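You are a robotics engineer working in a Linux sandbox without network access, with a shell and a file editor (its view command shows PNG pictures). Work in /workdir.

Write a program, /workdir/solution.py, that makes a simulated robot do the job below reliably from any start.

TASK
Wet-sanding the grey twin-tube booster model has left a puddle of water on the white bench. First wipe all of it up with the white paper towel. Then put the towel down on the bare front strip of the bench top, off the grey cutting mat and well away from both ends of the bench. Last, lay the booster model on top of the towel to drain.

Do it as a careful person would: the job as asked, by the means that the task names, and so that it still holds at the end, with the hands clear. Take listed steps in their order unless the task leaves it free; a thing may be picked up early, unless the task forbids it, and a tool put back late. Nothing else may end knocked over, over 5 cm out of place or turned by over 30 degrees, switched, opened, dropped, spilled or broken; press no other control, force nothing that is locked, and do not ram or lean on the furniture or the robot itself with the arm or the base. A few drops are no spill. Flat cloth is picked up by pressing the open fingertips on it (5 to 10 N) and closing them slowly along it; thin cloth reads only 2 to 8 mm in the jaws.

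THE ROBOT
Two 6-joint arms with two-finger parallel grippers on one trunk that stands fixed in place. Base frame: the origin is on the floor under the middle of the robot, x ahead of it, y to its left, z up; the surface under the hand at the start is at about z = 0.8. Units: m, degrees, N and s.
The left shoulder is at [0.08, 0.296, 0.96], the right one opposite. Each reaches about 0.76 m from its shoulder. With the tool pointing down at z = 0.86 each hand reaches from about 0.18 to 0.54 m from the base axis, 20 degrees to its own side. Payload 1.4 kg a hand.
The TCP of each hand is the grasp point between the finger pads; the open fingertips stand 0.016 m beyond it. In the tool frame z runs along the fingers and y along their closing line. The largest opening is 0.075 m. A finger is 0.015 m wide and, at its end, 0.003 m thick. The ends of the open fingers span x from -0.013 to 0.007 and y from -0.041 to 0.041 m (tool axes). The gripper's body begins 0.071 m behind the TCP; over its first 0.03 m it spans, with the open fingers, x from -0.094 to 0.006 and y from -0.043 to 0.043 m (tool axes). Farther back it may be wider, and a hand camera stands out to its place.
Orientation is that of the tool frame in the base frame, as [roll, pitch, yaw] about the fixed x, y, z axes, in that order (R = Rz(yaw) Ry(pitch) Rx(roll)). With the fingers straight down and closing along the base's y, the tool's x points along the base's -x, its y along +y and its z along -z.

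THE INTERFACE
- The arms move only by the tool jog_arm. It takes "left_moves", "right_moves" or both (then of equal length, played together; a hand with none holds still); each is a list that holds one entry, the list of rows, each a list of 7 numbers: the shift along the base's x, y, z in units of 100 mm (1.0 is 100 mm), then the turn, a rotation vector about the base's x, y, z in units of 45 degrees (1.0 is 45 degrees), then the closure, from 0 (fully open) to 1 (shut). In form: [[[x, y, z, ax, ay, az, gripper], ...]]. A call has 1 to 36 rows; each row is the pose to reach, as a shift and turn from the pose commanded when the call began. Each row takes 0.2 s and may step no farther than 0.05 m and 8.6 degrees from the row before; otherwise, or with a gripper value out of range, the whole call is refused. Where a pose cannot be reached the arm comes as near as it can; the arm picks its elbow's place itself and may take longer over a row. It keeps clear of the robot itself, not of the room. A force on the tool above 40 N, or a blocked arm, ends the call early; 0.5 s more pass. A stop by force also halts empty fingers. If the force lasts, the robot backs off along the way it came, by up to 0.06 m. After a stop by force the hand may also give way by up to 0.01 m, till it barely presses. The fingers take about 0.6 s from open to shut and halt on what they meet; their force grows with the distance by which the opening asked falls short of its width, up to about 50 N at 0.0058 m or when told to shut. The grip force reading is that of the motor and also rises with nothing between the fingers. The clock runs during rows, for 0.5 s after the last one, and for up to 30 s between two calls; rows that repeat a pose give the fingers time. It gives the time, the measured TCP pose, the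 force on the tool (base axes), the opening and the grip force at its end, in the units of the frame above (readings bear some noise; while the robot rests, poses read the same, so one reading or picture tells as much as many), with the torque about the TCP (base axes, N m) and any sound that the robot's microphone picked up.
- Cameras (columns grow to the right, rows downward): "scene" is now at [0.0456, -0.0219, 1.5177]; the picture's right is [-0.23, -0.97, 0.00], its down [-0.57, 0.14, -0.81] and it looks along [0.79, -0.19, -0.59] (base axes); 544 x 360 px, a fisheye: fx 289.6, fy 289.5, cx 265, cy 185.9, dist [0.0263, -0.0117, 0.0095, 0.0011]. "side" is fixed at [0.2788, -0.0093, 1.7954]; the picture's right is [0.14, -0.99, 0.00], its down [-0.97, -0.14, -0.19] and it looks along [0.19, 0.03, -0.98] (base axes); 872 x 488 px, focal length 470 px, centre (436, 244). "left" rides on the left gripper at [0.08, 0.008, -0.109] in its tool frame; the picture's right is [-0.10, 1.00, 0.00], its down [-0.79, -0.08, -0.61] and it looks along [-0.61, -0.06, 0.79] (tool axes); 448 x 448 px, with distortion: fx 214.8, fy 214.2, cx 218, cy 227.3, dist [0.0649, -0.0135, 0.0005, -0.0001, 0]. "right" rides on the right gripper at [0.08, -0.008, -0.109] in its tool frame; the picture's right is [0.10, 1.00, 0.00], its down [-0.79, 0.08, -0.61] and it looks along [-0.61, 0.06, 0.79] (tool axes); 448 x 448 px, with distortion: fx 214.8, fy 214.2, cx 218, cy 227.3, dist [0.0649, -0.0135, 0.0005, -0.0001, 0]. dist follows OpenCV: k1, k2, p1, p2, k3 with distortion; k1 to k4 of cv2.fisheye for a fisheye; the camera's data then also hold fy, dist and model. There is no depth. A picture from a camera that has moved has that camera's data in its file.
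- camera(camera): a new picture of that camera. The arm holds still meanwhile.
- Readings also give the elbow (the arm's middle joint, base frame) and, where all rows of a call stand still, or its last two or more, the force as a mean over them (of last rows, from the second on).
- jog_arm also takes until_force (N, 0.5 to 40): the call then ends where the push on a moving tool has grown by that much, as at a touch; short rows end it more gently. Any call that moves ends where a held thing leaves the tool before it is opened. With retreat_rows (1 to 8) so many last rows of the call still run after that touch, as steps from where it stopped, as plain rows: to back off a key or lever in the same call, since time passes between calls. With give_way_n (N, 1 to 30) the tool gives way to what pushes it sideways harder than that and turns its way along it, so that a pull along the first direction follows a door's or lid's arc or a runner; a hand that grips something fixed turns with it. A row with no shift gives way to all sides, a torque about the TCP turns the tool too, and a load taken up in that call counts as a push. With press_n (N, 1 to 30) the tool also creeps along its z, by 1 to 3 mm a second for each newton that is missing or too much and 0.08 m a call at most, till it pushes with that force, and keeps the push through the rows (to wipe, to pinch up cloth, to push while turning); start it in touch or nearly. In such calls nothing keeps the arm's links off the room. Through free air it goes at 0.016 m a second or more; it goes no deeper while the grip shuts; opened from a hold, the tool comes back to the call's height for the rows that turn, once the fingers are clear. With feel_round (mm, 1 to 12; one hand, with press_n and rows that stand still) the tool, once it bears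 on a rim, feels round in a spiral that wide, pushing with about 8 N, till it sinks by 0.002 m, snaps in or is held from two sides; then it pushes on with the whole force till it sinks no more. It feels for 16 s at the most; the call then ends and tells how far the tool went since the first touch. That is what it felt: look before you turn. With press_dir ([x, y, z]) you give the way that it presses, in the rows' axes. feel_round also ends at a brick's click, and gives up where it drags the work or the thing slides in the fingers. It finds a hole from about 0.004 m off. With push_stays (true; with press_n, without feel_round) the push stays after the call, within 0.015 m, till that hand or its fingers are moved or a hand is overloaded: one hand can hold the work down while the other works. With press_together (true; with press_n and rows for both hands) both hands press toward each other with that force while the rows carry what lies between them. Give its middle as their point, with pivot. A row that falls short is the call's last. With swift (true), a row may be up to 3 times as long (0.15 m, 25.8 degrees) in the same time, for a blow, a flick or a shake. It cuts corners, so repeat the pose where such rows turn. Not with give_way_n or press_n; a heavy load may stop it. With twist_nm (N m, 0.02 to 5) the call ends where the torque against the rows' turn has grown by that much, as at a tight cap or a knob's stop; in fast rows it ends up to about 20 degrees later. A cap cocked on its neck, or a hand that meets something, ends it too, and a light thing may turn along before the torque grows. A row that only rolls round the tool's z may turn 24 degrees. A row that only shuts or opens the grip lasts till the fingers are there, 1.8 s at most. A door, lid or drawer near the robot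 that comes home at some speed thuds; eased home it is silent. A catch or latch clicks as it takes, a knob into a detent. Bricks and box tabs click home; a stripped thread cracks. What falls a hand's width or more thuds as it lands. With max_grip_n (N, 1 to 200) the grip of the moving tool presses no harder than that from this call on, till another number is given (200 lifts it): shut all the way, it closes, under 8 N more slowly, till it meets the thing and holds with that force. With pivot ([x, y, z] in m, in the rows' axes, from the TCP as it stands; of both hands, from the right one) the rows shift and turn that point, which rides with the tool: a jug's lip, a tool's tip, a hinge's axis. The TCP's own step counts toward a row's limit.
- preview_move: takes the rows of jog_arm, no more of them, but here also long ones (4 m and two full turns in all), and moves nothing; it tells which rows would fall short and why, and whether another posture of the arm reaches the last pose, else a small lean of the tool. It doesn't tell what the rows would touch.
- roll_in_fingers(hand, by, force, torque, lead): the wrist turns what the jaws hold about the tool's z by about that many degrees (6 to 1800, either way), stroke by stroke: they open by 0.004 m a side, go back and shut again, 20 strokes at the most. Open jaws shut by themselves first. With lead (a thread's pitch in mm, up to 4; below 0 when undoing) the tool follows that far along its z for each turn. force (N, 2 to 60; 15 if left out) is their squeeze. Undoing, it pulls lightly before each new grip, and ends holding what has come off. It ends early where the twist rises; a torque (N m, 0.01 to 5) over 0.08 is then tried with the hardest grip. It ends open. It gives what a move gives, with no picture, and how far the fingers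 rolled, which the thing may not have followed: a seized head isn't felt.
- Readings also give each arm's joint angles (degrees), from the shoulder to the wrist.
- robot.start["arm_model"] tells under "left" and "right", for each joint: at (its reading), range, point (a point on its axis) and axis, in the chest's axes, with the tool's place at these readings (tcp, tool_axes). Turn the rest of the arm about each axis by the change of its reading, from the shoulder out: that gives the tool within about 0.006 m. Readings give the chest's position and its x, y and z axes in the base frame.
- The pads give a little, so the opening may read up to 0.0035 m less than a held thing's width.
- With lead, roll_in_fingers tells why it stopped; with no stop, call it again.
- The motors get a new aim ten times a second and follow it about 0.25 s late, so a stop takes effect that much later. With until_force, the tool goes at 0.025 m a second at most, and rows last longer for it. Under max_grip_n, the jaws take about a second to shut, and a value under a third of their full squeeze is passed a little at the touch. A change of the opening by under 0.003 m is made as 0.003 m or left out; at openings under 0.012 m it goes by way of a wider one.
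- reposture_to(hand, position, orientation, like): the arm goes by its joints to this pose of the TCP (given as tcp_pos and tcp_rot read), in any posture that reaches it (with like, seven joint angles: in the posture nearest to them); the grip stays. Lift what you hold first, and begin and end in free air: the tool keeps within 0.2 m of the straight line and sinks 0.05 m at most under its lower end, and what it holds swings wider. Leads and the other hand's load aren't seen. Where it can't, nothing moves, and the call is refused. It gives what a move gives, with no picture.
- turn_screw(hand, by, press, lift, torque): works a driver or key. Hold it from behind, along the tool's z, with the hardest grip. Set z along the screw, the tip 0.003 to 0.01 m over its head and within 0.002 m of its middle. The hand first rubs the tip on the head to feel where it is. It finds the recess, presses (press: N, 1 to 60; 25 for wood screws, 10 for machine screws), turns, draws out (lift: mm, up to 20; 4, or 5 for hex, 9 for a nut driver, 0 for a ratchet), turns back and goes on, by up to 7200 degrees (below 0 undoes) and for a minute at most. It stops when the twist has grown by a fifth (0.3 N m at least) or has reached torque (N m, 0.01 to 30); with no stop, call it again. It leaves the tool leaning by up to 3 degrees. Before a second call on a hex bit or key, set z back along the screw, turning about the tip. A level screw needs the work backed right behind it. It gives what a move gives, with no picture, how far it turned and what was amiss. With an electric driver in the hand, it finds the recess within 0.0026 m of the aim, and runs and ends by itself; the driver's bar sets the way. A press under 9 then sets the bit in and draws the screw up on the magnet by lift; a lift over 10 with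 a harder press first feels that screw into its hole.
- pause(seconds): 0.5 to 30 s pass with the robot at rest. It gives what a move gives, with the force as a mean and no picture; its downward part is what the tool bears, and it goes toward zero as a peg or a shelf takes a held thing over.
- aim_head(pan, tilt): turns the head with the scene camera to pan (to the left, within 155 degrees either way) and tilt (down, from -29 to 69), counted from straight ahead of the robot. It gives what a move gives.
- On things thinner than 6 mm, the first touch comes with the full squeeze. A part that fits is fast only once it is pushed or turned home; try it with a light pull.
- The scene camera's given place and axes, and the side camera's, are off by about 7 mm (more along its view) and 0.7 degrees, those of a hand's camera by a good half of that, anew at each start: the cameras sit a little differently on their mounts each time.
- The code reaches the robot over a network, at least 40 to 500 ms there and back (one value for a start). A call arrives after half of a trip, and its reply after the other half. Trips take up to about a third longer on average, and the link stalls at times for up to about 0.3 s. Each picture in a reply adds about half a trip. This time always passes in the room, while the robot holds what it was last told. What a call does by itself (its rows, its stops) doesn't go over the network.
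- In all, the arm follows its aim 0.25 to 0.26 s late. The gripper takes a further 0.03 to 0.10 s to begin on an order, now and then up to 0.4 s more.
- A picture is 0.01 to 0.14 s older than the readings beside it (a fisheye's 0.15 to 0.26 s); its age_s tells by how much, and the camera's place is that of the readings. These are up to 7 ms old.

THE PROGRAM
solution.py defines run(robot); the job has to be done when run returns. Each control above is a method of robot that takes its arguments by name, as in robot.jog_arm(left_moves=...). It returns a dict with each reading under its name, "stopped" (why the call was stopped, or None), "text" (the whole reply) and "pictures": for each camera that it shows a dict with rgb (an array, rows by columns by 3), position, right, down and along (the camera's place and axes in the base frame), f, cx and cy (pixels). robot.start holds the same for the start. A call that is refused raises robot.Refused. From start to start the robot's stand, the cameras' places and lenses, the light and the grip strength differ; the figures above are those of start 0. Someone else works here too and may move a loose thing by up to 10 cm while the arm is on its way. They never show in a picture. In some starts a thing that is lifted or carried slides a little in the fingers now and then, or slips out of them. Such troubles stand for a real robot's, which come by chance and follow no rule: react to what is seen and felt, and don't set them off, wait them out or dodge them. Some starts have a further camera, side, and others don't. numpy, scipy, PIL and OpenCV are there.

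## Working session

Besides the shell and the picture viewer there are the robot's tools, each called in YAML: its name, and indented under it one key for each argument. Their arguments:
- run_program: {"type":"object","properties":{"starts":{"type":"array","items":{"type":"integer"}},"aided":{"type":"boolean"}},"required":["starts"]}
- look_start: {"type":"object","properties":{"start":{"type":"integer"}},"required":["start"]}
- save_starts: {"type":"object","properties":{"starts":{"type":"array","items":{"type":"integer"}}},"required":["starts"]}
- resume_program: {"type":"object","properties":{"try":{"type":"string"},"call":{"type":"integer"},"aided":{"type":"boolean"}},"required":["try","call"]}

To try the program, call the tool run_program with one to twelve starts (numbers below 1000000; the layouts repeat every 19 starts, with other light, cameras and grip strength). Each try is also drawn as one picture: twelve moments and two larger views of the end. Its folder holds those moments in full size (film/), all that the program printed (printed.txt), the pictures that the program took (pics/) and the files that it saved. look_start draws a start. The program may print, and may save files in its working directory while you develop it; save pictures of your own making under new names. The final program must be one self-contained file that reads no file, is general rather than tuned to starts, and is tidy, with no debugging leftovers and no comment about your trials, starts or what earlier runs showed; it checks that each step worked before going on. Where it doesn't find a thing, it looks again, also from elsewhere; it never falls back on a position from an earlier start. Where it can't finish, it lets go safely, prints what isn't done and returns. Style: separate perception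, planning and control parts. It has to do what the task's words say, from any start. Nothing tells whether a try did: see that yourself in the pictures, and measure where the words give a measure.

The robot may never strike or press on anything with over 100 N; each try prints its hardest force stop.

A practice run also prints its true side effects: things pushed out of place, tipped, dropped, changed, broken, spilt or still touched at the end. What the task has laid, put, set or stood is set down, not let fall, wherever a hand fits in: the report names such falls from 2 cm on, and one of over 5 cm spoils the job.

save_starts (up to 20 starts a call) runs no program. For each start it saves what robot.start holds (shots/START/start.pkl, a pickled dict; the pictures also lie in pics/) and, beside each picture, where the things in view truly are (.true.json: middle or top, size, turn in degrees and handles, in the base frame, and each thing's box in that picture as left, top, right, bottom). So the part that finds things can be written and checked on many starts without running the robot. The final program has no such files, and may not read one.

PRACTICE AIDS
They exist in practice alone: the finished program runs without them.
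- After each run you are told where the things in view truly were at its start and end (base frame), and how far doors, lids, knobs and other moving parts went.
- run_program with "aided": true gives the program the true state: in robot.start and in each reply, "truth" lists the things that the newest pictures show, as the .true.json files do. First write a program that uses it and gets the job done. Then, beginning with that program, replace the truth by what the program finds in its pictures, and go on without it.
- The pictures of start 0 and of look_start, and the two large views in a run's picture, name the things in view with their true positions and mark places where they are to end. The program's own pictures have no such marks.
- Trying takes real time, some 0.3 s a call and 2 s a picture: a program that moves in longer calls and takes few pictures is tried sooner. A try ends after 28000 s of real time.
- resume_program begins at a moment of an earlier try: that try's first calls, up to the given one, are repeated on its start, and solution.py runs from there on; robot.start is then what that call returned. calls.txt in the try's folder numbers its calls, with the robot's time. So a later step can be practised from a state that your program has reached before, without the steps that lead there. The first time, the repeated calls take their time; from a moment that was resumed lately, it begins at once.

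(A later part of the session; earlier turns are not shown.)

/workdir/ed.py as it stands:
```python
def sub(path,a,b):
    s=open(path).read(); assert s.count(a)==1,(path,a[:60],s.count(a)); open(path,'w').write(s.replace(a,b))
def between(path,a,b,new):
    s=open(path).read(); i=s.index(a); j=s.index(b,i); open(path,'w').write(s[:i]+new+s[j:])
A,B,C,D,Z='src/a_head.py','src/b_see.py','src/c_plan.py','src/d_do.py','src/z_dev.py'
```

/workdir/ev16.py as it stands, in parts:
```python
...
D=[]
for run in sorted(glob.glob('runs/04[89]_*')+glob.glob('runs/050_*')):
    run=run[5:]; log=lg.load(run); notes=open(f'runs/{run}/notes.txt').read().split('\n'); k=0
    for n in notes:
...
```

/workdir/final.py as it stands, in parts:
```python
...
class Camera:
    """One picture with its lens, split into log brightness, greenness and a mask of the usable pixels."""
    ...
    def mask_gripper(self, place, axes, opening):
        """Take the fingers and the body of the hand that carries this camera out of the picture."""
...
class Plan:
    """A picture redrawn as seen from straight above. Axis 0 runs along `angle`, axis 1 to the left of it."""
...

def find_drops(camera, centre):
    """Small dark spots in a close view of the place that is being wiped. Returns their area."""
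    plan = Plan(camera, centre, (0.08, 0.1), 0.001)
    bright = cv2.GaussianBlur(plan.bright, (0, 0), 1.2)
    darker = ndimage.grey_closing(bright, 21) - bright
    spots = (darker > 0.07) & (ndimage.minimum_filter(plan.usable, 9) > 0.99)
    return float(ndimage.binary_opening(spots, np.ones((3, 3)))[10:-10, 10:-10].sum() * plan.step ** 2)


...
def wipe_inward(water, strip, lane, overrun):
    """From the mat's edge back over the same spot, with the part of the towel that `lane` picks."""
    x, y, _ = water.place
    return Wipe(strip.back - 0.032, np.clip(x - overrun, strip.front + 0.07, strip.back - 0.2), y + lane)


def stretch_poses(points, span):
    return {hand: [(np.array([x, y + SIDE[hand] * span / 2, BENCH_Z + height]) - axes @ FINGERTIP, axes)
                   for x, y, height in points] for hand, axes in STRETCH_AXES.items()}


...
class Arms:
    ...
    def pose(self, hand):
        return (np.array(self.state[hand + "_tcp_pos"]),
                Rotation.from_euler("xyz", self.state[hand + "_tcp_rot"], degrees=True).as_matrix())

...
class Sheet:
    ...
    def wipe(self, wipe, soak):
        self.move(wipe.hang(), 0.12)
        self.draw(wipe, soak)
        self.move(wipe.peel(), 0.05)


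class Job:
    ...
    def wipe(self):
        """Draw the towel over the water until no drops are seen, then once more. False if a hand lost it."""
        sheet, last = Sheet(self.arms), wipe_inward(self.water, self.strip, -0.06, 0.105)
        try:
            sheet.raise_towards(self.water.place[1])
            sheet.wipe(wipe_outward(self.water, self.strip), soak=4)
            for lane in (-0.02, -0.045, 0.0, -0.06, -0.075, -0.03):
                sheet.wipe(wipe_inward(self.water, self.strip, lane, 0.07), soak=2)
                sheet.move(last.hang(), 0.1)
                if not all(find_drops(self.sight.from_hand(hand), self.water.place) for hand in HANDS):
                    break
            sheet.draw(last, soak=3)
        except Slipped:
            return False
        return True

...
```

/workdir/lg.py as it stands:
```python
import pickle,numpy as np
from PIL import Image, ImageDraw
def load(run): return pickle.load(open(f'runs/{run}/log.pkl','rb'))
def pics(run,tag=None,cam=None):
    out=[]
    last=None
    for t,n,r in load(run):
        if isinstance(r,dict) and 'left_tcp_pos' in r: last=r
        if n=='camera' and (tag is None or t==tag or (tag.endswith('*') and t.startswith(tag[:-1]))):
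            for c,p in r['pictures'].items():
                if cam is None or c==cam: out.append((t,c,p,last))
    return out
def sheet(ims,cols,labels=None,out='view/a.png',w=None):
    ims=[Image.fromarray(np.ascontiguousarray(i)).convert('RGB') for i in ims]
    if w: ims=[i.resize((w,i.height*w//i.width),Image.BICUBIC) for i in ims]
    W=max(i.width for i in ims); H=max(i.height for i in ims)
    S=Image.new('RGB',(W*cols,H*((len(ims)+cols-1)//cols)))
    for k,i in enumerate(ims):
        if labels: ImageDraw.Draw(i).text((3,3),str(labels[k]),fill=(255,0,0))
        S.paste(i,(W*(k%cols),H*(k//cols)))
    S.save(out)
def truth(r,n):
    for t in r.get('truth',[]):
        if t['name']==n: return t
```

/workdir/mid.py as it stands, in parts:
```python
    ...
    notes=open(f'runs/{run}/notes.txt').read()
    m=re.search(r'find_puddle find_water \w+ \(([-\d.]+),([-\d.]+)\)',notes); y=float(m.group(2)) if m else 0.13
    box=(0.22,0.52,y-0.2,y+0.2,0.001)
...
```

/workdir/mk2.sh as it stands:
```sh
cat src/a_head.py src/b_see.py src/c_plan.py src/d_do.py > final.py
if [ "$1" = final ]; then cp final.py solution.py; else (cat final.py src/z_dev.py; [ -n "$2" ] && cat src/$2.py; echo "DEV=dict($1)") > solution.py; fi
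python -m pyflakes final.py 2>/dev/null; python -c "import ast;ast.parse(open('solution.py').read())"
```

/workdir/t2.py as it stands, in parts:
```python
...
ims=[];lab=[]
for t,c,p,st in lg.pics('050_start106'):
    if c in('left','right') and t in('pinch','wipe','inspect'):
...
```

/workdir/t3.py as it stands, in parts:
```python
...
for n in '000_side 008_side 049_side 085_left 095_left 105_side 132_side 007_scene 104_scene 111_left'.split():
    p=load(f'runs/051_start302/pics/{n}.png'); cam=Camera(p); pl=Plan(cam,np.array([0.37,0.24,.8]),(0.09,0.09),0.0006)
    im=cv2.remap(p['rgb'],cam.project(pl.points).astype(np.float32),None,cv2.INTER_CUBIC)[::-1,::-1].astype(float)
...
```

View /workdir/view/a.png

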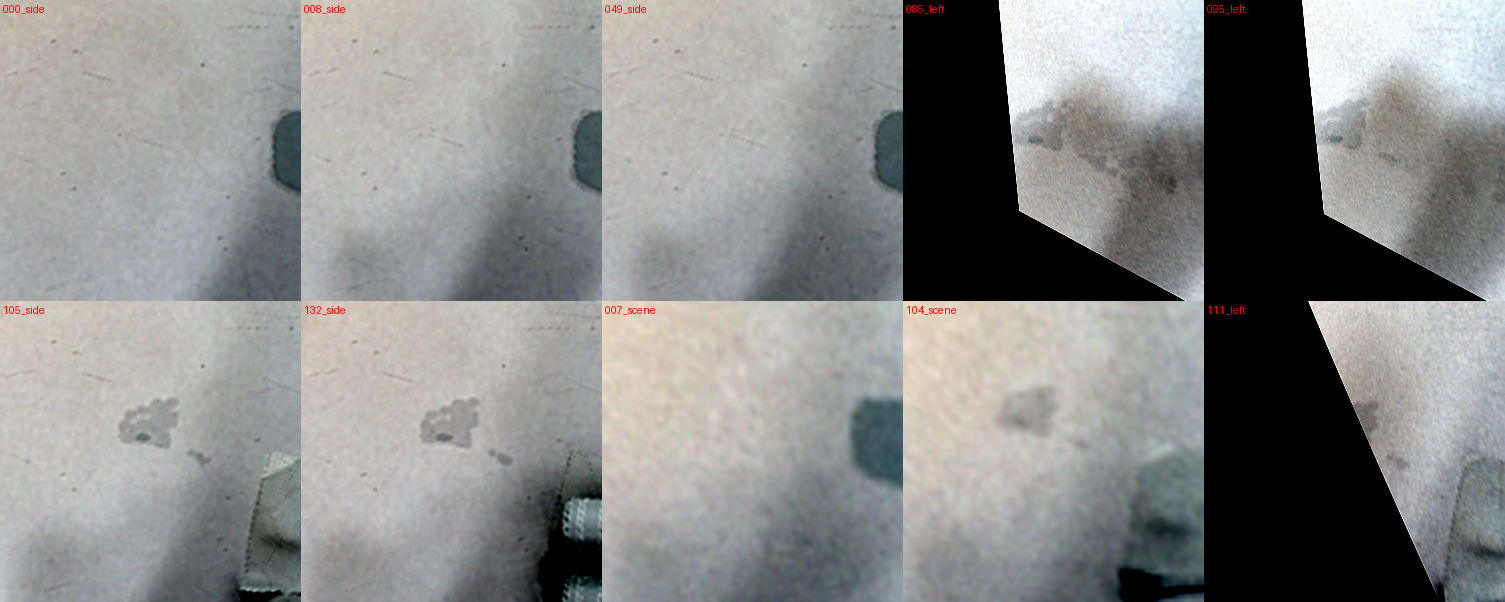

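```bash
cd /workdir && cat > dif.py <<'E'
import sys,glob,json,os,numpy as np,cv2
from PIL import Image
from final import *
import lg
def load(f):
    p=json.load(open(f[:-4]+'.json')); p['rgb']=np.array(Image.open(f).convert('RGB')); return p
def plan(f,y): return Plan(Camera(load(f)),np.array([0.35,y,.8]),(0.15,0.27),0.0015)
ims=[];lab=[]
for run in sorted(sum((glob.glob('runs/'+a+'*') for a in sys.argv[1:]),[])):
    F=sorted(glob.glob(run+'/pics/*.png')); name=lambda f:os.path.basename(f)[4:-4]
    top='side' if sum(name(f)=='side' for f in F)>2 else 'scene'
    T=[f for f in F if name(f)==top]
    a,b=plan(T[1],0.13),plan(T[-1],0.13)
    d=cv2.GaussianBlur(b.bright-a.bright,(0,0),0.8); d-=cv2.medianBlur(((d-np.median(d))*400+128).clip(0,255).astype(np.uint8),51)/400-128/400+np.median(d)
    ims.append(np.clip(150+d*1500,0,255).astype(np.uint8)[::-1,::-1]); lab.append(run[5:]+' '+top)
lg.sheet(ims,5,lab)
E
python dif.py 048 051
```

```text
(no output)
```

View /workdir/view/a.png

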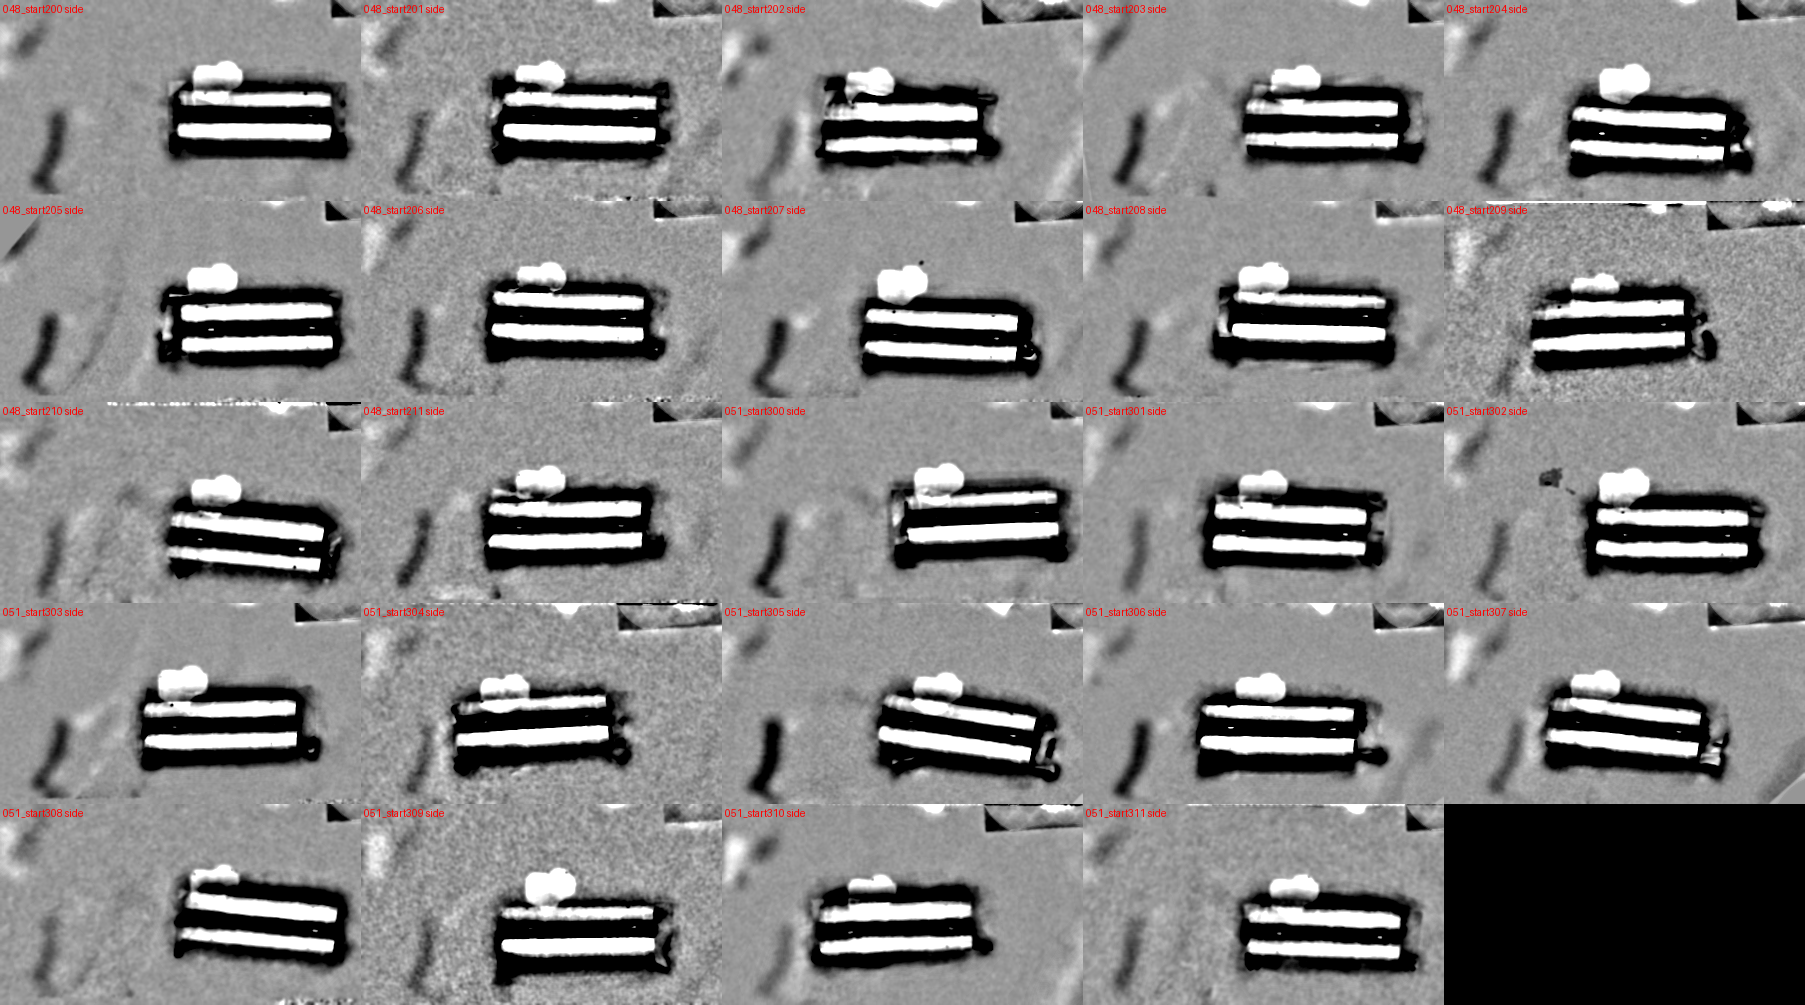

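```bash
cd /workdir && cat kin.py | head -60; cat > ev18.py <<'E'
import sys,glob,json,os,pickle,numpy as np,cv2
from PIL import Image
from final import *
import lg
D=[]
for run in sorted(glob.glob('runs/04[89]_*')+glob.glob('runs/050_*')):
    run=run[5:]; log=lg.load(run); notes=open(f'runs/{run}/notes.txt').read().split('\n'); w=None
    for n in notes:
        if ' mounts ' in n: mounts=eval(n.split(' mounts ')[1].replace('array','np.array'))
        if 'find_puddle find_water' in n and 'None' not in n:
            s=float(n.split(' s')[-1].split()[0]) if False else float([t for t in n.split() if t[0]=='s' and t[1].isdigit()][0][1:])
            if s>8e-4 and (w is None or s>w[2]): w=(*eval([t for t in n.split() if t[0]=='('][0]),s)
        if 'find_drops' in n:
            i=int(n.split()[0]); pic=log[i][2]['pictures']; hand=list(pic)[0]
            st=next(r for t,nn,r in log[i::-1] if isinstance(r,dict) and 'left_tcp_pos' in r)
            place=np.array(st[hand+'_tcp_pos']); axes=Rotation.from_euler('xyz',st[hand+'_tcp_rot'],degrees=True).as_matrix()
            D.append(dict(run=run,i=i,hand=hand,pic=pic[hand],place=place,axes=axes,opening=st[hand+'_opening'],mount=mounts[hand]/1000,water=np.array([w[0],w[1],.8]),old=float(n.split()[-1])))
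pickle.dump(D,open('drops.pkl','wb')); print(len(D))
ims=[];lab=[]
for d in D[:30]:
    c=Camera(d['pic'],d['axes']@d['mount']); c.mask_gripper(d['place'],d['axes'],d['opening'])
    plan=Plan(c,d['water'],(0.09,0.2),0.001)
    bright=cv2.GaussianBlur(plan.bright,(0,0),1.2); darker=ndimage.grey_closing(bright,21)-bright
    ok=ndimage.minimum_filter(plan.usable,9)>.99
    sp=ndimage.binary_opening((darker>.07)&ok,np.ones((3,3)))
    im=np.repeat((np.clip(220-darker*1500,0,255)*ok)[...,None],3,2).astype(np.uint8); im[sp]=(255,0,0)
    cv2.rectangle(im,(110,20),(290,160),(0,0,255))
    ims.append(im[::-1,::-1][::1,::1]); lab.append(f"{d['run'][-3:]} {d['i']} {d['hand']}")
lg.sheet(ims,5,lab,w=340)
E
python ev18.py
```

```text
import numpy as np, pickle
from scipy.spatial.transform import Rotation as Rot
from scipy.optimize import least_squares
class Arm:
    def __init__(s,m,chest):
        k=[i for i,a in enumerate(m['axis']) if np.linalg.norm(a)>.5]
        s.k=k
        s.at=np.array(m['at'])[k]; s.rng=np.array(m['range'])[k]
        s.pt=np.array(m['point'])[k]+chest; s.ax=np.array(m['axis'])[k]; s.ax/=np.linalg.norm(s.ax,axis=1)[:,None]
        s.tcp=np.array(m['tcp'])+chest; s.R=np.array(m['tool_axes']).T
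    def fk(s,q):
        R=np.eye(3);t=np.zeros(3)
        for p,a,d in zip(s.pt,s.ax,np.radians(q-s.at)):
            r=Rot.from_rotvec(a*d).as_matrix()
            t=t+R@(p-r@p); R=R@r
        return R@s.tcp+t,R@s.R
    def ik(s,p,R,q0=None):
        def f(q):
            a,b=s.fk(q); return np.r_[a-p,0.2*Rot.from_matrix(b@R.T).as_rotvec()]
        r=least_squares(f,s.at if q0 is None else q0,bounds=(s.rng[:,0],s.rng[:,1]),x_scale=50)
        return r.x,np.linalg.norm(r.fun)
def tool(yaw,lean=0,leandir=None):
    R=Rot.from_euler('z',yaw,degrees=True).as_matrix()@np.diag([-1,1,-1.])
    if leandir is None: leandir=yaw
    a=np.radians(leandir)
    return Rot.from_rotvec(np.radians(lean)*np.array([np.sin(a),-np.cos(a),0])).as_matrix()@R
d=pickle.load(open('shots/0/start.pkl','rb'))
L=Arm(d['arm_model']['left'],np.array(d['chest position']));Rr=Arm(d['arm_model']['right'],np.array(d['chest position']))
if __name__=='__main__':
    np.set_printoptions(precision=3,suppress=True,linewidth=150)
    print(tool(0,20))
    for y in [0.046,0.146]:
      for yaw in [54,-126]:
        for lean in [0,10,20,30]:
            for along in [0,15,30]:
                R=tool(yaw,lean,-36)
                a=np.radians(54)
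                R=Rot.from_rotvec(np.radians(along)*np.array([np.sin(a),-np.cos(a),0])).as_matrix()@R
                p=np.array([0.603,y,0.825])+0.021*np.array([-0.809,0.588,0])
                q,e=L.ik(p,R); print('L',y,yaw,lean,along,q,round(e,4))
    for y in [0.046,0.146]:
        for lean in [20,30,40,50]:
            p=np.array([0.603,y,0.825])-0.021*np.array([-0.809,0.588,0])
            q,e=Rr.ik(p,tool(54,lean)); print('R',y,lean,q,round(e,4))
76
```

View /workdir/view/a.png

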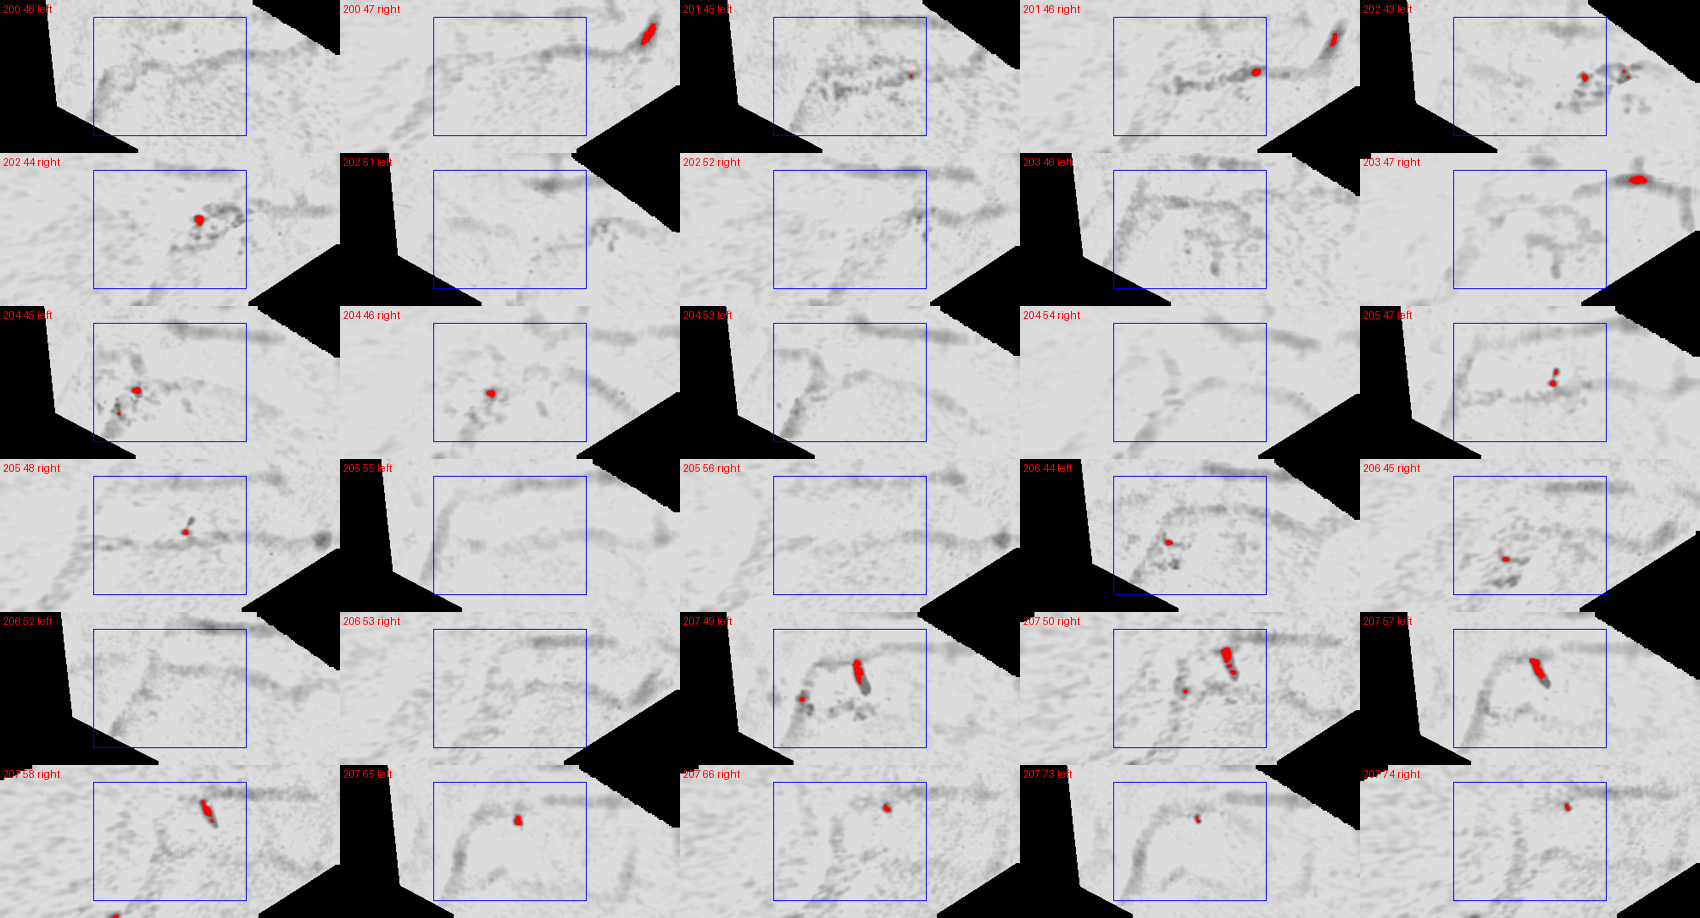

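```bash
cd /workdir && cat > ev19.py <<'E'
import sys,glob,json,os,pickle,numpy as np,cv2
from PIL import Image
from final import *
import lg,kin
def load(f):
    p=json.load(open(f[:-4]+'.json')); p['rgb']=np.array(Image.open(f).convert('RGB')); return p
def spots(c,w):
    plan=Plan(c,w,(0.09,0.2),0.001)
    bright=cv2.GaussianBlur(plan.bright,(0,0),1.2); darker=ndimage.grey_closing(bright,21)-bright
    ok=ndimage.minimum_filter(plan.usable,9)>.99
    sp=ndimage.binary_opening((darker>.07)&ok,np.ones((3,3)))
    im=np.repeat((np.clip(220-darker*1500,0,255)*ok)[...,None],3,2).astype(np.uint8); im[sp]=(255,0,0)
    cv2.rectangle(im,(110,20),(290,160),(0,0,255))
    return plan,sp,im[::-1,::-1]
ims=[];lab=[]
for n in '085_left 086_right 095_left'.split():
    ims.append(spots(Camera(load(f'runs/051_start302/pics/{n}.png')),np.array([.36,.13,.8]))[2]); lab.append(n)
for d in pickle.load(open('drops.pkl','rb')):
    c=Camera(d['pic'],d['axes']@d['mount']); c.mask_gripper(d['place'],d['axes'],d['opening'])
    plan,sp,im=spots(c,d['water'])
    o=sp&(plan.across>.09)&(plan.across<.17)&(abs(plan.along)<.07)
    if o.any() or d['run']=='050_start106': ims.append(im); lab.append(f"{d['run']} {d['i']} {d['hand']}")
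lg.sheet(ims,3,lab)
for y in (0.18,0.205,0.23,0.25):
  for x,h in ((0.474,0.15),(0.474,0.12),(0.374,0.003),(0.29,0.003),(0.44,0.003)):
    P=stretch_poses([(x,y,h)],0.24)
    print(y,x,h,[round(a.ik(*P[k][0])[1],4) for k,a in(('left',kin.L),('right',kin.Rr))],end=' | ')
  print()
E
python ev19.py
```

```text
0.18 0.474 0.15 [np.float64(0.0), np.float64(0.0)] | 0.18 0.474 0.12 [np.float64(0.0), np.float64(0.0)] | 0.18 0.374 0.003 [np.float64(0.0), np.float64(0.0)] | 0.18 0.29 0.003 [np.float64(0.0), np.float64(0.0)] | 0.18 0.44 0.003 [np.float64(0.0), np.float64(0.0)] | 
0.205 0.474 0.15 [np.float64(0.0), np.float64(0.0)] | 0.205 0.474 0.12 [np.float64(0.0), np.float64(0.0)] | 0.205 0.374 0.003 [np.float64(0.0), np.float64(0.0)] | 0.205 0.29 0.003 [np.float64(0.0), np.float64(0.0)] | 0.205 0.44 0.003 [np.float64(0.0), np.float64(0.0)] | 
0.23 0.474 0.15 [np.float64(0.0), np.float64(0.0036)] | 0.23 0.474 0.12 [np.float64(0.0), np.float64(0.0)] | 0.23 0.374 0.003 [np.float64(0.0), np.float64(0.0)] | 0.23 0.29 0.003 [np.float64(0.0), np.float64(0.0)] | 0.23 0.44 0.003 [np.float64(0.0), np.float64(0.0)] | 
0.25 0.474 0.15 [np.float64(0.0), np.float64(0.0119)] | 0.25 0.474 0.12 [np.float64(0.0), np.float64(0.004)] | 0.25 0.374 0.003 [np.float64(0.0), np.float64(0.0)] | 0.25 0.29 0.003 [np.float64(0.0), np.float64(0.0)] | 0.25 0.44 0.003 [np.float64(0.0), np.float64(0.0)] | 
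```

View /workdir/view/a.png

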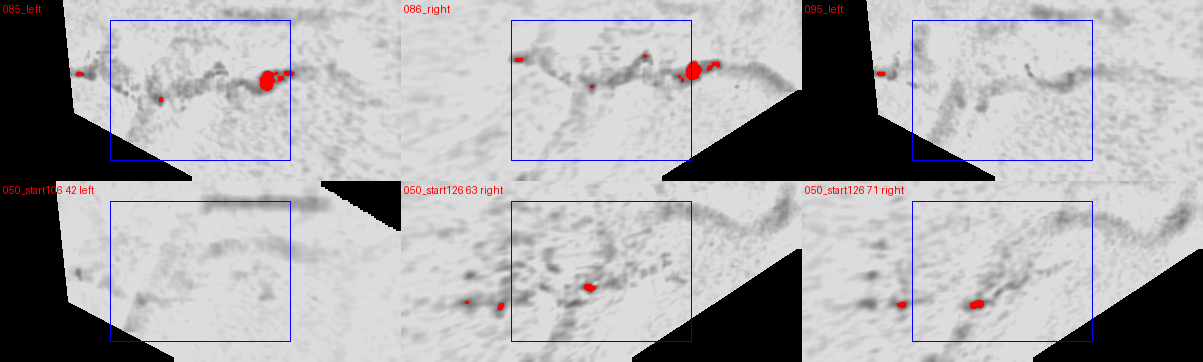

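```bash
cd /workdir && python - <<'E'
from ed import *
sub(D,'''            for lane in (-0.02, -0.045, 0.0, -0.06, -0.075, -0.03):
''','''            sheet.wipe(wipe_inward(self.water, self.strip, -0.02, 0.07), soak=2)
            for lane in (0.025, -0.045, 0.01, -0.06, 0.025, -0.03):     # drops run along the hem to either side
''')
sub(B,"    plan = Plan(camera, centre, (0.08, 0.1), 0.001)\n","    plan = Plan(camera, centre + [0, 0.025, 0], (0.08, 0.135), 0.001)\n")
sub(B,'"""Small dark spots in a close view of the place that is being wiped. Returns their area."""','"""The area of small dark spots around the place that is being wiped, short of the towel\'s shadow on the right."""')
E
sh mk2.sh "inspect=1"; awk 'length>120{print FILENAME": "FNR": "length}' final.py
```

```text
(no output)
```

run_program:
  starts: [302,106,207,126,304,310]

```text
start 302: the program ran to its end; ended at 181 s after 91 calls; force stops 0; side effects: none; picture: runs/052_start302/film.png
truly, at the start (base frame, m): paper towel middle [0.61, -0.11, 0.802], its own corners [[0.475, -0.196, 0.803], [0.754, -0.179, 0.803], [0.745, -0.024, 0.802], [0.466, -0.041, 0.803]], 100% lying open; bench front top [0.345, 0.0, 0.8], turned -90.0 degrees; twin booster model middle [0.603, 0.097, 0.818], turned -126.0 degrees; display base middle [0.58, -0.275, 0.81], turned -90.0 degrees
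truly, at the end (base frame, m): paper towel middle [0.305, 0.054, 0.801], its own corners [[0.341, -0.069, 0.804], [0.368, 0.178, 0.807], [0.274, 0.187, 0.8], [0.255, -0.063, 0.813]], 49% lying open; bench front top [0.345, 0.0, 0.8], turned -90.0 degrees; twin booster model middle [0.303, 0.061, 0.817], turned -95.0 degrees; stirring stick middle [0.515, 0.52, 0.801], turned -87.0 degrees; unpainted model wing middle [0.55, 0.425, 0.802], turned -95.0 degrees; vice jaw middle [0.282, -0.79, 0.85], slid to 0.0 (shut 0.0, open 0.08); vice screw bar middle [0.195, -0.79, 0.846], turned to 0.0 degrees (shut 0.0, open 200.0); booth fan switch middle [0.604, -0.486, 0.831], turned to -13.0 degrees (shut -13.0, open 13.0); booth light switch middle [0.604, -0.514, 0.831], turned to -13.0 degrees (shut -13.0, open 13.0); coarse sanding stick middle [0.575, 0.57, 0.804], turned -93.0 degrees; round brush middle [0.601, -0.394, 0.804], turned 4.0 degrees; fine brush middle [0.61, -0.427, 0.804], turned 7.0 degrees; wide brush middle [0.593, -0.366, 0.804], turned 1.0 degrees; display base middle [0.58, -0.275, 0.81], turned -90.0 degrees; paint shaker cord middle [0.466, 0.754, 0.807]; shaker switch middle [0.598, 0.616, 0.832], turned to -13.0 degrees (shut -13.0, open 13.0)
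truly, parts that move: vice jaw slides from 0 (shut) to 80 (open) mm: 0 at the start, 0 to 0 on the way, 0 at the end; vice screw bar turns from 0 (shut) to 200 (open) degrees: 0 at the start, 0 to 0 on the way, 0 at the end; booth fan switch turns from -13 (shut) to 13 (open) degrees: -13 at the start, -13 to -13 on the way, -13 at the end; booth light switch turns from -13 (shut) to 13 (open) degrees: -13 at the start, -13 to -13 on the way, -13 at the end; shaker switch turns from -13 (shut) to 13 (open) degrees: -13 at the start, -13 to -13 on the way, -13 at the end; black clamp handle turns from 0 (shut) to 40 (open) degrees: -0 at the start, -0 to -0 on the way, -0 at the end
Done.
{} cuts 0 real 654

start 106: the program ran to its end; ended at 213 s after 91 calls; force stops 0; side effects: none; picture: runs/052_start106/film.png
truly, at the start (base frame, m): paper towel middle [0.61, -0.11, 0.802], its own corners [[0.475, -0.196, 0.803], [0.754, -0.179, 0.803], [0.745, -0.024, 0.802], [0.466, -0.041, 0.803]], 100% lying open; bench front top [0.345, 0.0, 0.8], turned -90.0 degrees; twin booster model middle [0.603, 0.096, 0.818], turned -126.0 degrees; display base middle [0.58, -0.275, 0.81], turned -90.0 degrees; curled sandpaper middle [0.66, 0.073, 0.804], its own corners [[0.66, 0.102, 0.802], [0.634, 0.062, 0.802], [0.661, 0.044, 0.802], [0.687, 0.085, 0.802]], 100% lying open; wide brush middle [0.593, -0.367, 0.804], turned 1.0 degrees; cutting mat middle [0.672, 0.051, 0.801], turned -90.0 degrees; unpainted model wing middle [0.55, 0.425, 0.802], turned -95.0 degrees; black clamp handle middle [0.625, 0.355, 0.807], turned to -0.0 degrees (shut 0.0, open 40.0); round brush middle [0.601, -0.394, 0.804], turned 4.0 degrees
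truly, at the end (base frame, m): paper towel middle [0.302, 0.052, 0.801], its own corners [[0.346, -0.067, 0.81], [0.369, 0.179, 0.801], [0.257, 0.175, 0.807], [0.248, -0.068, 0.808]], 53% lying open; bench front top [0.345, 0.0, 0.8], turned -90.0 degrees; twin booster model middle [0.309, 0.068, 0.817], turned -95.0 degrees; stirring stick middle [0.515, 0.52, 0.801], turned -87.0 degrees; unpainted model wing middle [0.55, 0.425, 0.802], turned -95.0 degrees; vice jaw middle [0.282, -0.79, 0.85], slid to 0.0 (shut 0.0, open 0.08); vice screw bar middle [0.195, -0.79, 0.846], turned to 0.0 degrees (shut 0.0, open 200.0); booth fan switch middle [0.604, -0.486, 0.831], turned to -13.0 degrees (shut -13.0, open 13.0); booth light switch middle [0.604, -0.514, 0.831], turned to -13.0 degrees (shut -13.0, open 13.0); coarse sanding stick middle [0.575, 0.57, 0.804], turned -93.0 degrees; round brush middle [0.601, -0.394, 0.804], turned 4.0 degrees; fine brush middle [0.61, -0.427, 0.804], turned 7.0 degrees; wide brush middle [0.593, -0.367, 0.804], turned 1.0 degrees; display base middle [0.58, -0.275, 0.81], turned -90.0 degrees; paint shaker cord middle [0.466, 0.754, 0.807]; shaker switch middle [0.598, 0.616, 0.832], turned to -13.0 degrees (shut -13.0, open 13.0)
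truly, parts that move: black clamp handle turns from 0 (shut) to 40 (open) degrees: -0 at the start, -0 to -0 on the way, -0 at the end; vice jaw slides from 0 (shut) to 80 (open) mm: 0 at the start, 0 to 0 on the way, 0 at the end; vice screw bar turns from 0 (shut) to 200 (open) degrees: 0 at the start, 0 to 0 on the way, 0 at the end; booth fan switch turns from -13 (shut) to 13 (open) degrees: -13 at the start, -13 to -13 on the way, -13 at the end; booth light switch turns from -13 (shut) to 13 (open) degrees: -13 at the start, -13 to -13 on the way, -13 at the end; shaker switch turns from -13 (shut) to 13 (open) degrees: -13 at the start, -13 to -13 on the way, -13 at the end
Done.
{} cuts 0 real 679

start 207: the program ran to its end; ended at 177 s after 92 calls; force stops 0; side effects: none; picture: runs/052_start207/film.png
truly, at the start (base frame, m): paper towel middle [0.61, -0.11, 0.802], its own corners [[0.475, -0.196, 0.803], [0.754, -0.179, 0.803], [0.745, -0.024, 0.802], [0.466, -0.041, 0.803]], 100% lying open; bench front top [0.345, 0.0, 0.8], turned -90.0 degrees; twin booster model middle [0.603, 0.097, 0.818], turned -126.0 degrees; unpainted model wing middle [0.55, 0.425, 0.802], turned -95.0 degrees; display base middle [0.58, -0.275, 0.81], turned -90.0 degrees; curled sandpaper middle [0.66, 0.073, 0.804], its own corners [[0.66, 0.102, 0.802], [0.634, 0.062, 0.802], [0.661, 0.045, 0.802], [0.687, 0.085, 0.802]], 100% lying open; black clamp handle middle [0.625, 0.355, 0.807], turned to -0.0 degrees (shut 0.0, open 40.0); cutting mat middle [0.672, 0.051, 0.801], turned -90.0 degrees; spring clamp middle [0.637, 0.367, 0.807], turned -52.0 degrees
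truly, at the end (base frame, m): paper towel middle [0.3, 0.05, 0.801], its own corners [[0.333, -0.085, 0.8], [0.367, 0.179, 0.8], [0.256, 0.171, 0.8], [0.25, -0.067, 0.8]], 54% lying open; bench front top [0.345, 0.0, 0.8], turned -90.0 degrees; twin booster model middle [0.304, 0.061, 0.817], turned -95.0 degrees; stirring stick middle [0.515, 0.52, 0.801], turned -87.0 degrees; unpainted model wing middle [0.55, 0.425, 0.802], turned -95.0 degrees; vice jaw middle [0.282, -0.79, 0.85], slid to 0.0 (shut 0.0, open 0.08); booth fan switch middle [0.604, -0.486, 0.831], turned to -13.0 degrees (shut -13.0, open 13.0); coarse sanding stick middle [0.575, 0.57, 0.804], turned -93.0 degrees; round brush middle [0.601, -0.394, 0.804], turned 4.0 degrees; fine brush middle [0.61, -0.427, 0.804], turned 7.0 degrees; wide brush middle [0.593, -0.366, 0.804], turned 1.0 degrees; display base middle [0.58, -0.275, 0.81], turned -90.0 degrees; paint shaker cord middle [0.466, 0.754, 0.807]; paint shaker plug middle [0.35, 0.853, 0.88], turned 0.0 degrees; black clamp handle middle [0.625, 0.355, 0.807], turned to -0.0 degrees (shut 0.0, open 40.0); spring clamp middle [0.637, 0.367, 0.807], turned -52.0 degrees
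truly, parts that move: black clamp handle turns from 0 (shut) to 40 (open) degrees: -0 at the start, -0 to -0 on the way, -0 at the end; vice jaw slides from 0 (shut) to 80 (open) mm: 0 at the start, 0 to 0 on the way, 0 at the end; vice screw bar turns from 0 (shut) to 200 (open) degrees: 0 at the start, 0 to 0 on the way, 0 at the end; booth fan switch turns from -13 (shut) to 13 (open) degrees: -13 at the start, -13 to -13 on the way, -13 at the end; shaker switch turns from -13 (shut) to 13 (open) degrees: -13 at the start, -13 to -13 on the way, -13 at the end; booth light switch turns from -13 (shut) to 13 (open) degrees: -13 at the start, -13 to -13 on the way, -13 at the end
Done.
{} cuts 0 real 624

start 126: the program ran to its end; ended at 176 s after 88 calls; force stops 0; side effects: none; picture: runs/052_start126/film.png
truly, at the start (base frame, m): paper towel middle [0.61, -0.06, 0.802], its own corners [[0.475, -0.146, 0.803], [0.754, -0.129, 0.803], [0.745, 0.026, 0.802], [0.466, 0.009, 0.803]], 100% lying open; bench front top [0.345, 0.05, 0.8], turned -90.0 degrees; twin booster model middle [0.603, 0.146, 0.818], turned -126.0 degrees; unpainted model wing middle [0.55, 0.475, 0.802], turned -95.0 degrees; display base middle [0.58, -0.225, 0.81], turned -90.0 degrees; black clamp handle middle [0.625, 0.405, 0.807], turned to -0.0 degrees (shut 0.0, open 40.0); curled sandpaper middle [0.66, 0.123, 0.804], its own corners [[0.66, 0.152, 0.802], [0.634, 0.112, 0.802], [0.661, 0.094, 0.802], [0.687, 0.135, 0.802]], 100% lying open; spring clamp middle [0.637, 0.417, 0.807], turned -52.0 degrees; flat sandpaper middle [0.656, 0.401, 0.8], its own corners [[0.629, 0.416, 0.8], [0.651, 0.371, 0.8], [0.682, 0.386, 0.8], [0.66, 0.431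, 0.8]], 100% lying open; cutting mat middle [0.672, 0.101, 0.801], turned -90.0 degrees; stirring stick middle [0.515, 0.57, 0.801], turned -87.0 degrees; wide brush middle [0.593, -0.317, 0.804], turned 1.0 degrees
truly, at the end (base frame, m): paper towel middle [0.306, 0.115, 0.801], its own corners [[0.347, -0.01, 0.803], [0.377, 0.226, 0.8], [0.272, 0.254, 0.8], [0.265, 0.002, 0.822]], 47% lying open; bench front top [0.345, 0.05, 0.8], turned -90.0 degrees; twin booster model middle [0.308, 0.127, 0.817], turned -94.0 degrees; vice jaw middle [0.282, -0.74, 0.85], slid to 0.0 (shut 0.0, open 0.08); vice screw bar middle [0.195, -0.74, 0.846], turned to 0.0 degrees (shut 0.0, open 200.0); stirring stick middle [0.515, 0.57, 0.801], turned -87.0 degrees; unpainted model wing middle [0.55, 0.475, 0.802], turned -95.0 degrees; booth light switch middle [0.604, -0.464, 0.831], turned to -13.0 degrees (shut -13.0, open 13.0); booth fan switch middle [0.604, -0.436, 0.831], turned to -13.0 degrees (shut -13.0, open 13.0); fine brush middle [0.61, -0.377, 0.804], turned 7.0 degrees; round brush middle [0.601, -0.344, 0.804], turned 4.0 degrees; coarse sanding stick middle [0.575, 0.62, 0.804], turned -93.0 degrees; wide brush middle [0.593, -0.317, 0.804], turned 1.0 degrees; black clamp handle middle [0.625, 0.405, 0.807], turned to -0.0 degrees (shut 0.0, open 40.0); spring clamp middle [0.637, 0.417, 0.807], turned -52.0 degrees; display base middle [0.58, -0.225, 0.81], turned -90.0 degrees
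truly, parts that move: black clamp handle turns from 0 (shut) to 40 (open) degrees: -0 at the start, -0 to -0 on the way, -0 at the end; vice jaw slides from 0 (shut) to 80 (open) mm: 0 at the start, 0 to 0 on the way, 0 at the end; vice screw bar turns from 0 (shut) to 200 (open) degrees: 0 at the start, 0 to 0 on the way, 0 at the end; booth fan switch turns from -13 (shut) to 13 (open) degrees: -13 at the start, -13 to -13 on the way, -13 at the end; booth light switch turns from -13 (shut) to 13 (open) degrees: -13 at the start, -13 to -13 on the way, -13 at the end; shaker switch turns from -13 (shut) to 13 (open) degrees: -13 at the start, -13 to -13 on the way, -13 at the end
Done.
{} cuts 1 real 770

start 304: the program ran to its end; ended at 208 s after 86 calls; force stops 0; side effects: none; picture: runs/052_start304/film.png
truly, at the start (base frame, m): paper towel middle [0.61, -0.06, 0.802], its own corners [[0.475, -0.146, 0.803], [0.754, -0.129, 0.803], [0.745, 0.026, 0.802], [0.466, 0.009, 0.803]], 100% lying open; bench front top [0.345, 0.05, 0.8], turned -90.0 degrees; twin booster model middle [0.603, 0.146, 0.818], turned -126.0 degrees; unpainted model wing middle [0.55, 0.475, 0.802], turned -95.0 degrees; black clamp handle middle [0.625, 0.405, 0.807], turned to -0.0 degrees (shut 0.0, open 40.0); curled sandpaper middle [0.66, 0.123, 0.804], its own corners [[0.66, 0.152, 0.802], [0.634, 0.112, 0.802], [0.661, 0.094, 0.802], [0.687, 0.135, 0.802]], 100% lying open; display base middle [0.58, -0.225, 0.81], turned -90.0 degrees; spring clamp middle [0.637, 0.417, 0.807], turned -52.0 degrees; cutting mat middle [0.672, 0.101, 0.801], turned -90.0 degrees; flat sandpaper middle [0.656, 0.401, 0.8], its own corners [[0.629, 0.416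, 0.8], [0.651, 0.371, 0.8], [0.682, 0.386, 0.8], [0.66, 0.431, 0.8]], 100% lying open; stirring stick middle [0.515, 0.57, 0.801], turned -87.0 degrees
truly, at the end (base frame, m): paper towel middle [0.316, 0.126, 0.801], its own corners [[0.355, -0.004, 0.8], [0.352, 0.25, 0.801], [0.269, 0.242, 0.8], [0.275, 0.005, 0.81]], 43% lying open; bench front top [0.345, 0.05, 0.8], turned -90.0 degrees; twin booster model middle [0.331, 0.129, 0.817], turned -87.0 degrees; vice jaw middle [0.282, -0.74, 0.85], slid to 0.0 (shut 0.0, open 0.08); stirring stick middle [0.515, 0.57, 0.801], turned -87.0 degrees; unpainted model wing middle [0.55, 0.475, 0.802], turned -95.0 degrees; booth fan switch middle [0.604, -0.436, 0.831], turned to -13.0 degrees (shut -13.0, open 13.0); booth light switch middle [0.604, -0.464, 0.831], turned to -13.0 degrees (shut -13.0, open 13.0); fine brush middle [0.61, -0.377, 0.804], turned 7.0 degrees; round brush middle [0.601, -0.344, 0.804], turned 4.0 degrees; wide brush middle [0.593, -0.317, 0.804], turned 1.0 degrees; coarse sanding stick middle [0.575, 0.62, 0.804], turned -93.0 degrees; black clamp handle middle [0.625, 0.405, 0.807], turned to -0.0 degrees (shut 0.0, open 40.0); spring clamp middle [0.637, 0.417, 0.807], turned -52.0 degrees; display base middle [0.58, -0.225, 0.81], turned -90.0 degrees; shaker switch middle [0.598, 0.666, 0.832], turned to -13.0 degrees (shut -13.0, open 13.0)
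truly, parts that move: black clamp handle turns from 0 (shut) to 40 (open) degrees: -0 at the start, -0 to -0 on the way, -0 at the end; vice jaw slides from 0 (shut) to 80 (open) mm: 0 at the start, 0 to 0 on the way, 0 at the end; vice screw bar turns from 0 (shut) to 200 (open) degrees: 0 at the start, 0 to 0 on the way, 0 at the end; booth fan switch turns from -13 (shut) to 13 (open) degrees: -13 at the start, -13 to -13 on the way, -13 at the end; booth light switch turns from -13 (shut) to 13 (open) degrees: -13 at the start, -13 to -13 on the way, -13 at the end; shaker switch turns from -13 (shut) to 13 (open) degrees: -13 at the start, -13 to -13 on the way, -13 at the end
Done.
{} cuts 1 real 759

start 310: the program ran to its end; ended at 185 s after 89 calls; force stops 0; side effects: none; picture: runs/052_start310/film.png
truly, at the start (base frame, m): paper towel middle [0.61, -0.06, 0.802], its own corners [[0.475, -0.146, 0.803], [0.754, -0.129, 0.803], [0.745, 0.026, 0.802], [0.466, 0.009, 0.803]], 100% lying open; bench front top [0.345, 0.05, 0.8], turned -90.0 degrees; twin booster model middle [0.603, 0.146, 0.818], turned -126.0 degrees; display base middle [0.58, -0.225, 0.81], turned -90.0 degrees; curled sandpaper middle [0.66, 0.123, 0.804], its own corners [[0.66, 0.152, 0.802], [0.634, 0.112, 0.802], [0.661, 0.094, 0.802], [0.687, 0.135, 0.802]], 100% lying open; cutting mat middle [0.672, 0.101, 0.801], turned -90.0 degrees; wide brush middle [0.593, -0.317, 0.804], turned 1.0 degrees
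truly, at the end (base frame, m): paper towel middle [0.324, 0.136, 0.801], its own corners [[0.379, 0.01, 0.8], [0.365, 0.259, 0.811], [0.268, 0.248, 0.8], [0.315, 0.015, 0.8]], 45% lying open; bench front top [0.345, 0.05, 0.8], turned -90.0 degrees; twin booster model middle [0.327, 0.145, 0.817], turned -81.0 degrees; vice jaw middle [0.282, -0.74, 0.85], slid to 0.0 (shut 0.0, open 0.08); vice screw bar middle [0.195, -0.74, 0.846], turned to 0.0 degrees (shut 0.0, open 200.0); stirring stick middle [0.515, 0.57, 0.801], turned -87.0 degrees; unpainted model wing middle [0.55, 0.475, 0.802], turned -95.0 degrees; booth fan switch middle [0.604, -0.436, 0.831], turned to -13.0 degrees (shut -13.0, open 13.0); fine brush middle [0.61, -0.377, 0.804], turned 7.0 degrees; round brush middle [0.601, -0.344, 0.804], turned 4.0 degrees; wide brush middle [0.593, -0.317, 0.804], turned 1.0 degrees; coarse sanding stick middle [0.575, 0.62, 0.804], turned -93.0 degrees; black clamp handle middle [0.625, 0.405, 0.807], turned to -0.0 degrees (shut 0.0, open 40.0); display base middle [0.58, -0.225, 0.81], turned -90.0 degrees; spring clamp middle [0.637, 0.417, 0.807], turned -52.0 degrees; shaker switch middle [0.598, 0.666, 0.832], turned to -13.0 degrees (shut -13.0, open 13.0)
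truly, parts that move: vice jaw slides from 0 (shut) to 80 (open) mm: 0 at the start, 0 to 0 on the way, 0 at the end; vice screw bar turns from 0 (shut) to 200 (open) degrees: 0 at the start, 0 to 0 on the way, 0 at the end; booth fan switch turns from -13 (shut) to 13 (open) degrees: -13 at the start, -13 to -13 on the way, -13 at the end; booth light switch turns from -13 (shut) to 13 (open) degrees: -13 at the start, -13 to -13 on the way, -13 at the end; black clamp handle turns from 0 (shut) to 40 (open) degrees: -0 at the start, -0 to -0 on the way, -0 at the end; shaker switch turns from -13 (shut) to 13 (open) degrees: -13 at the start, -13 to -13 on the way, -13 at the end
Done.
{} cuts 0 real 779
```

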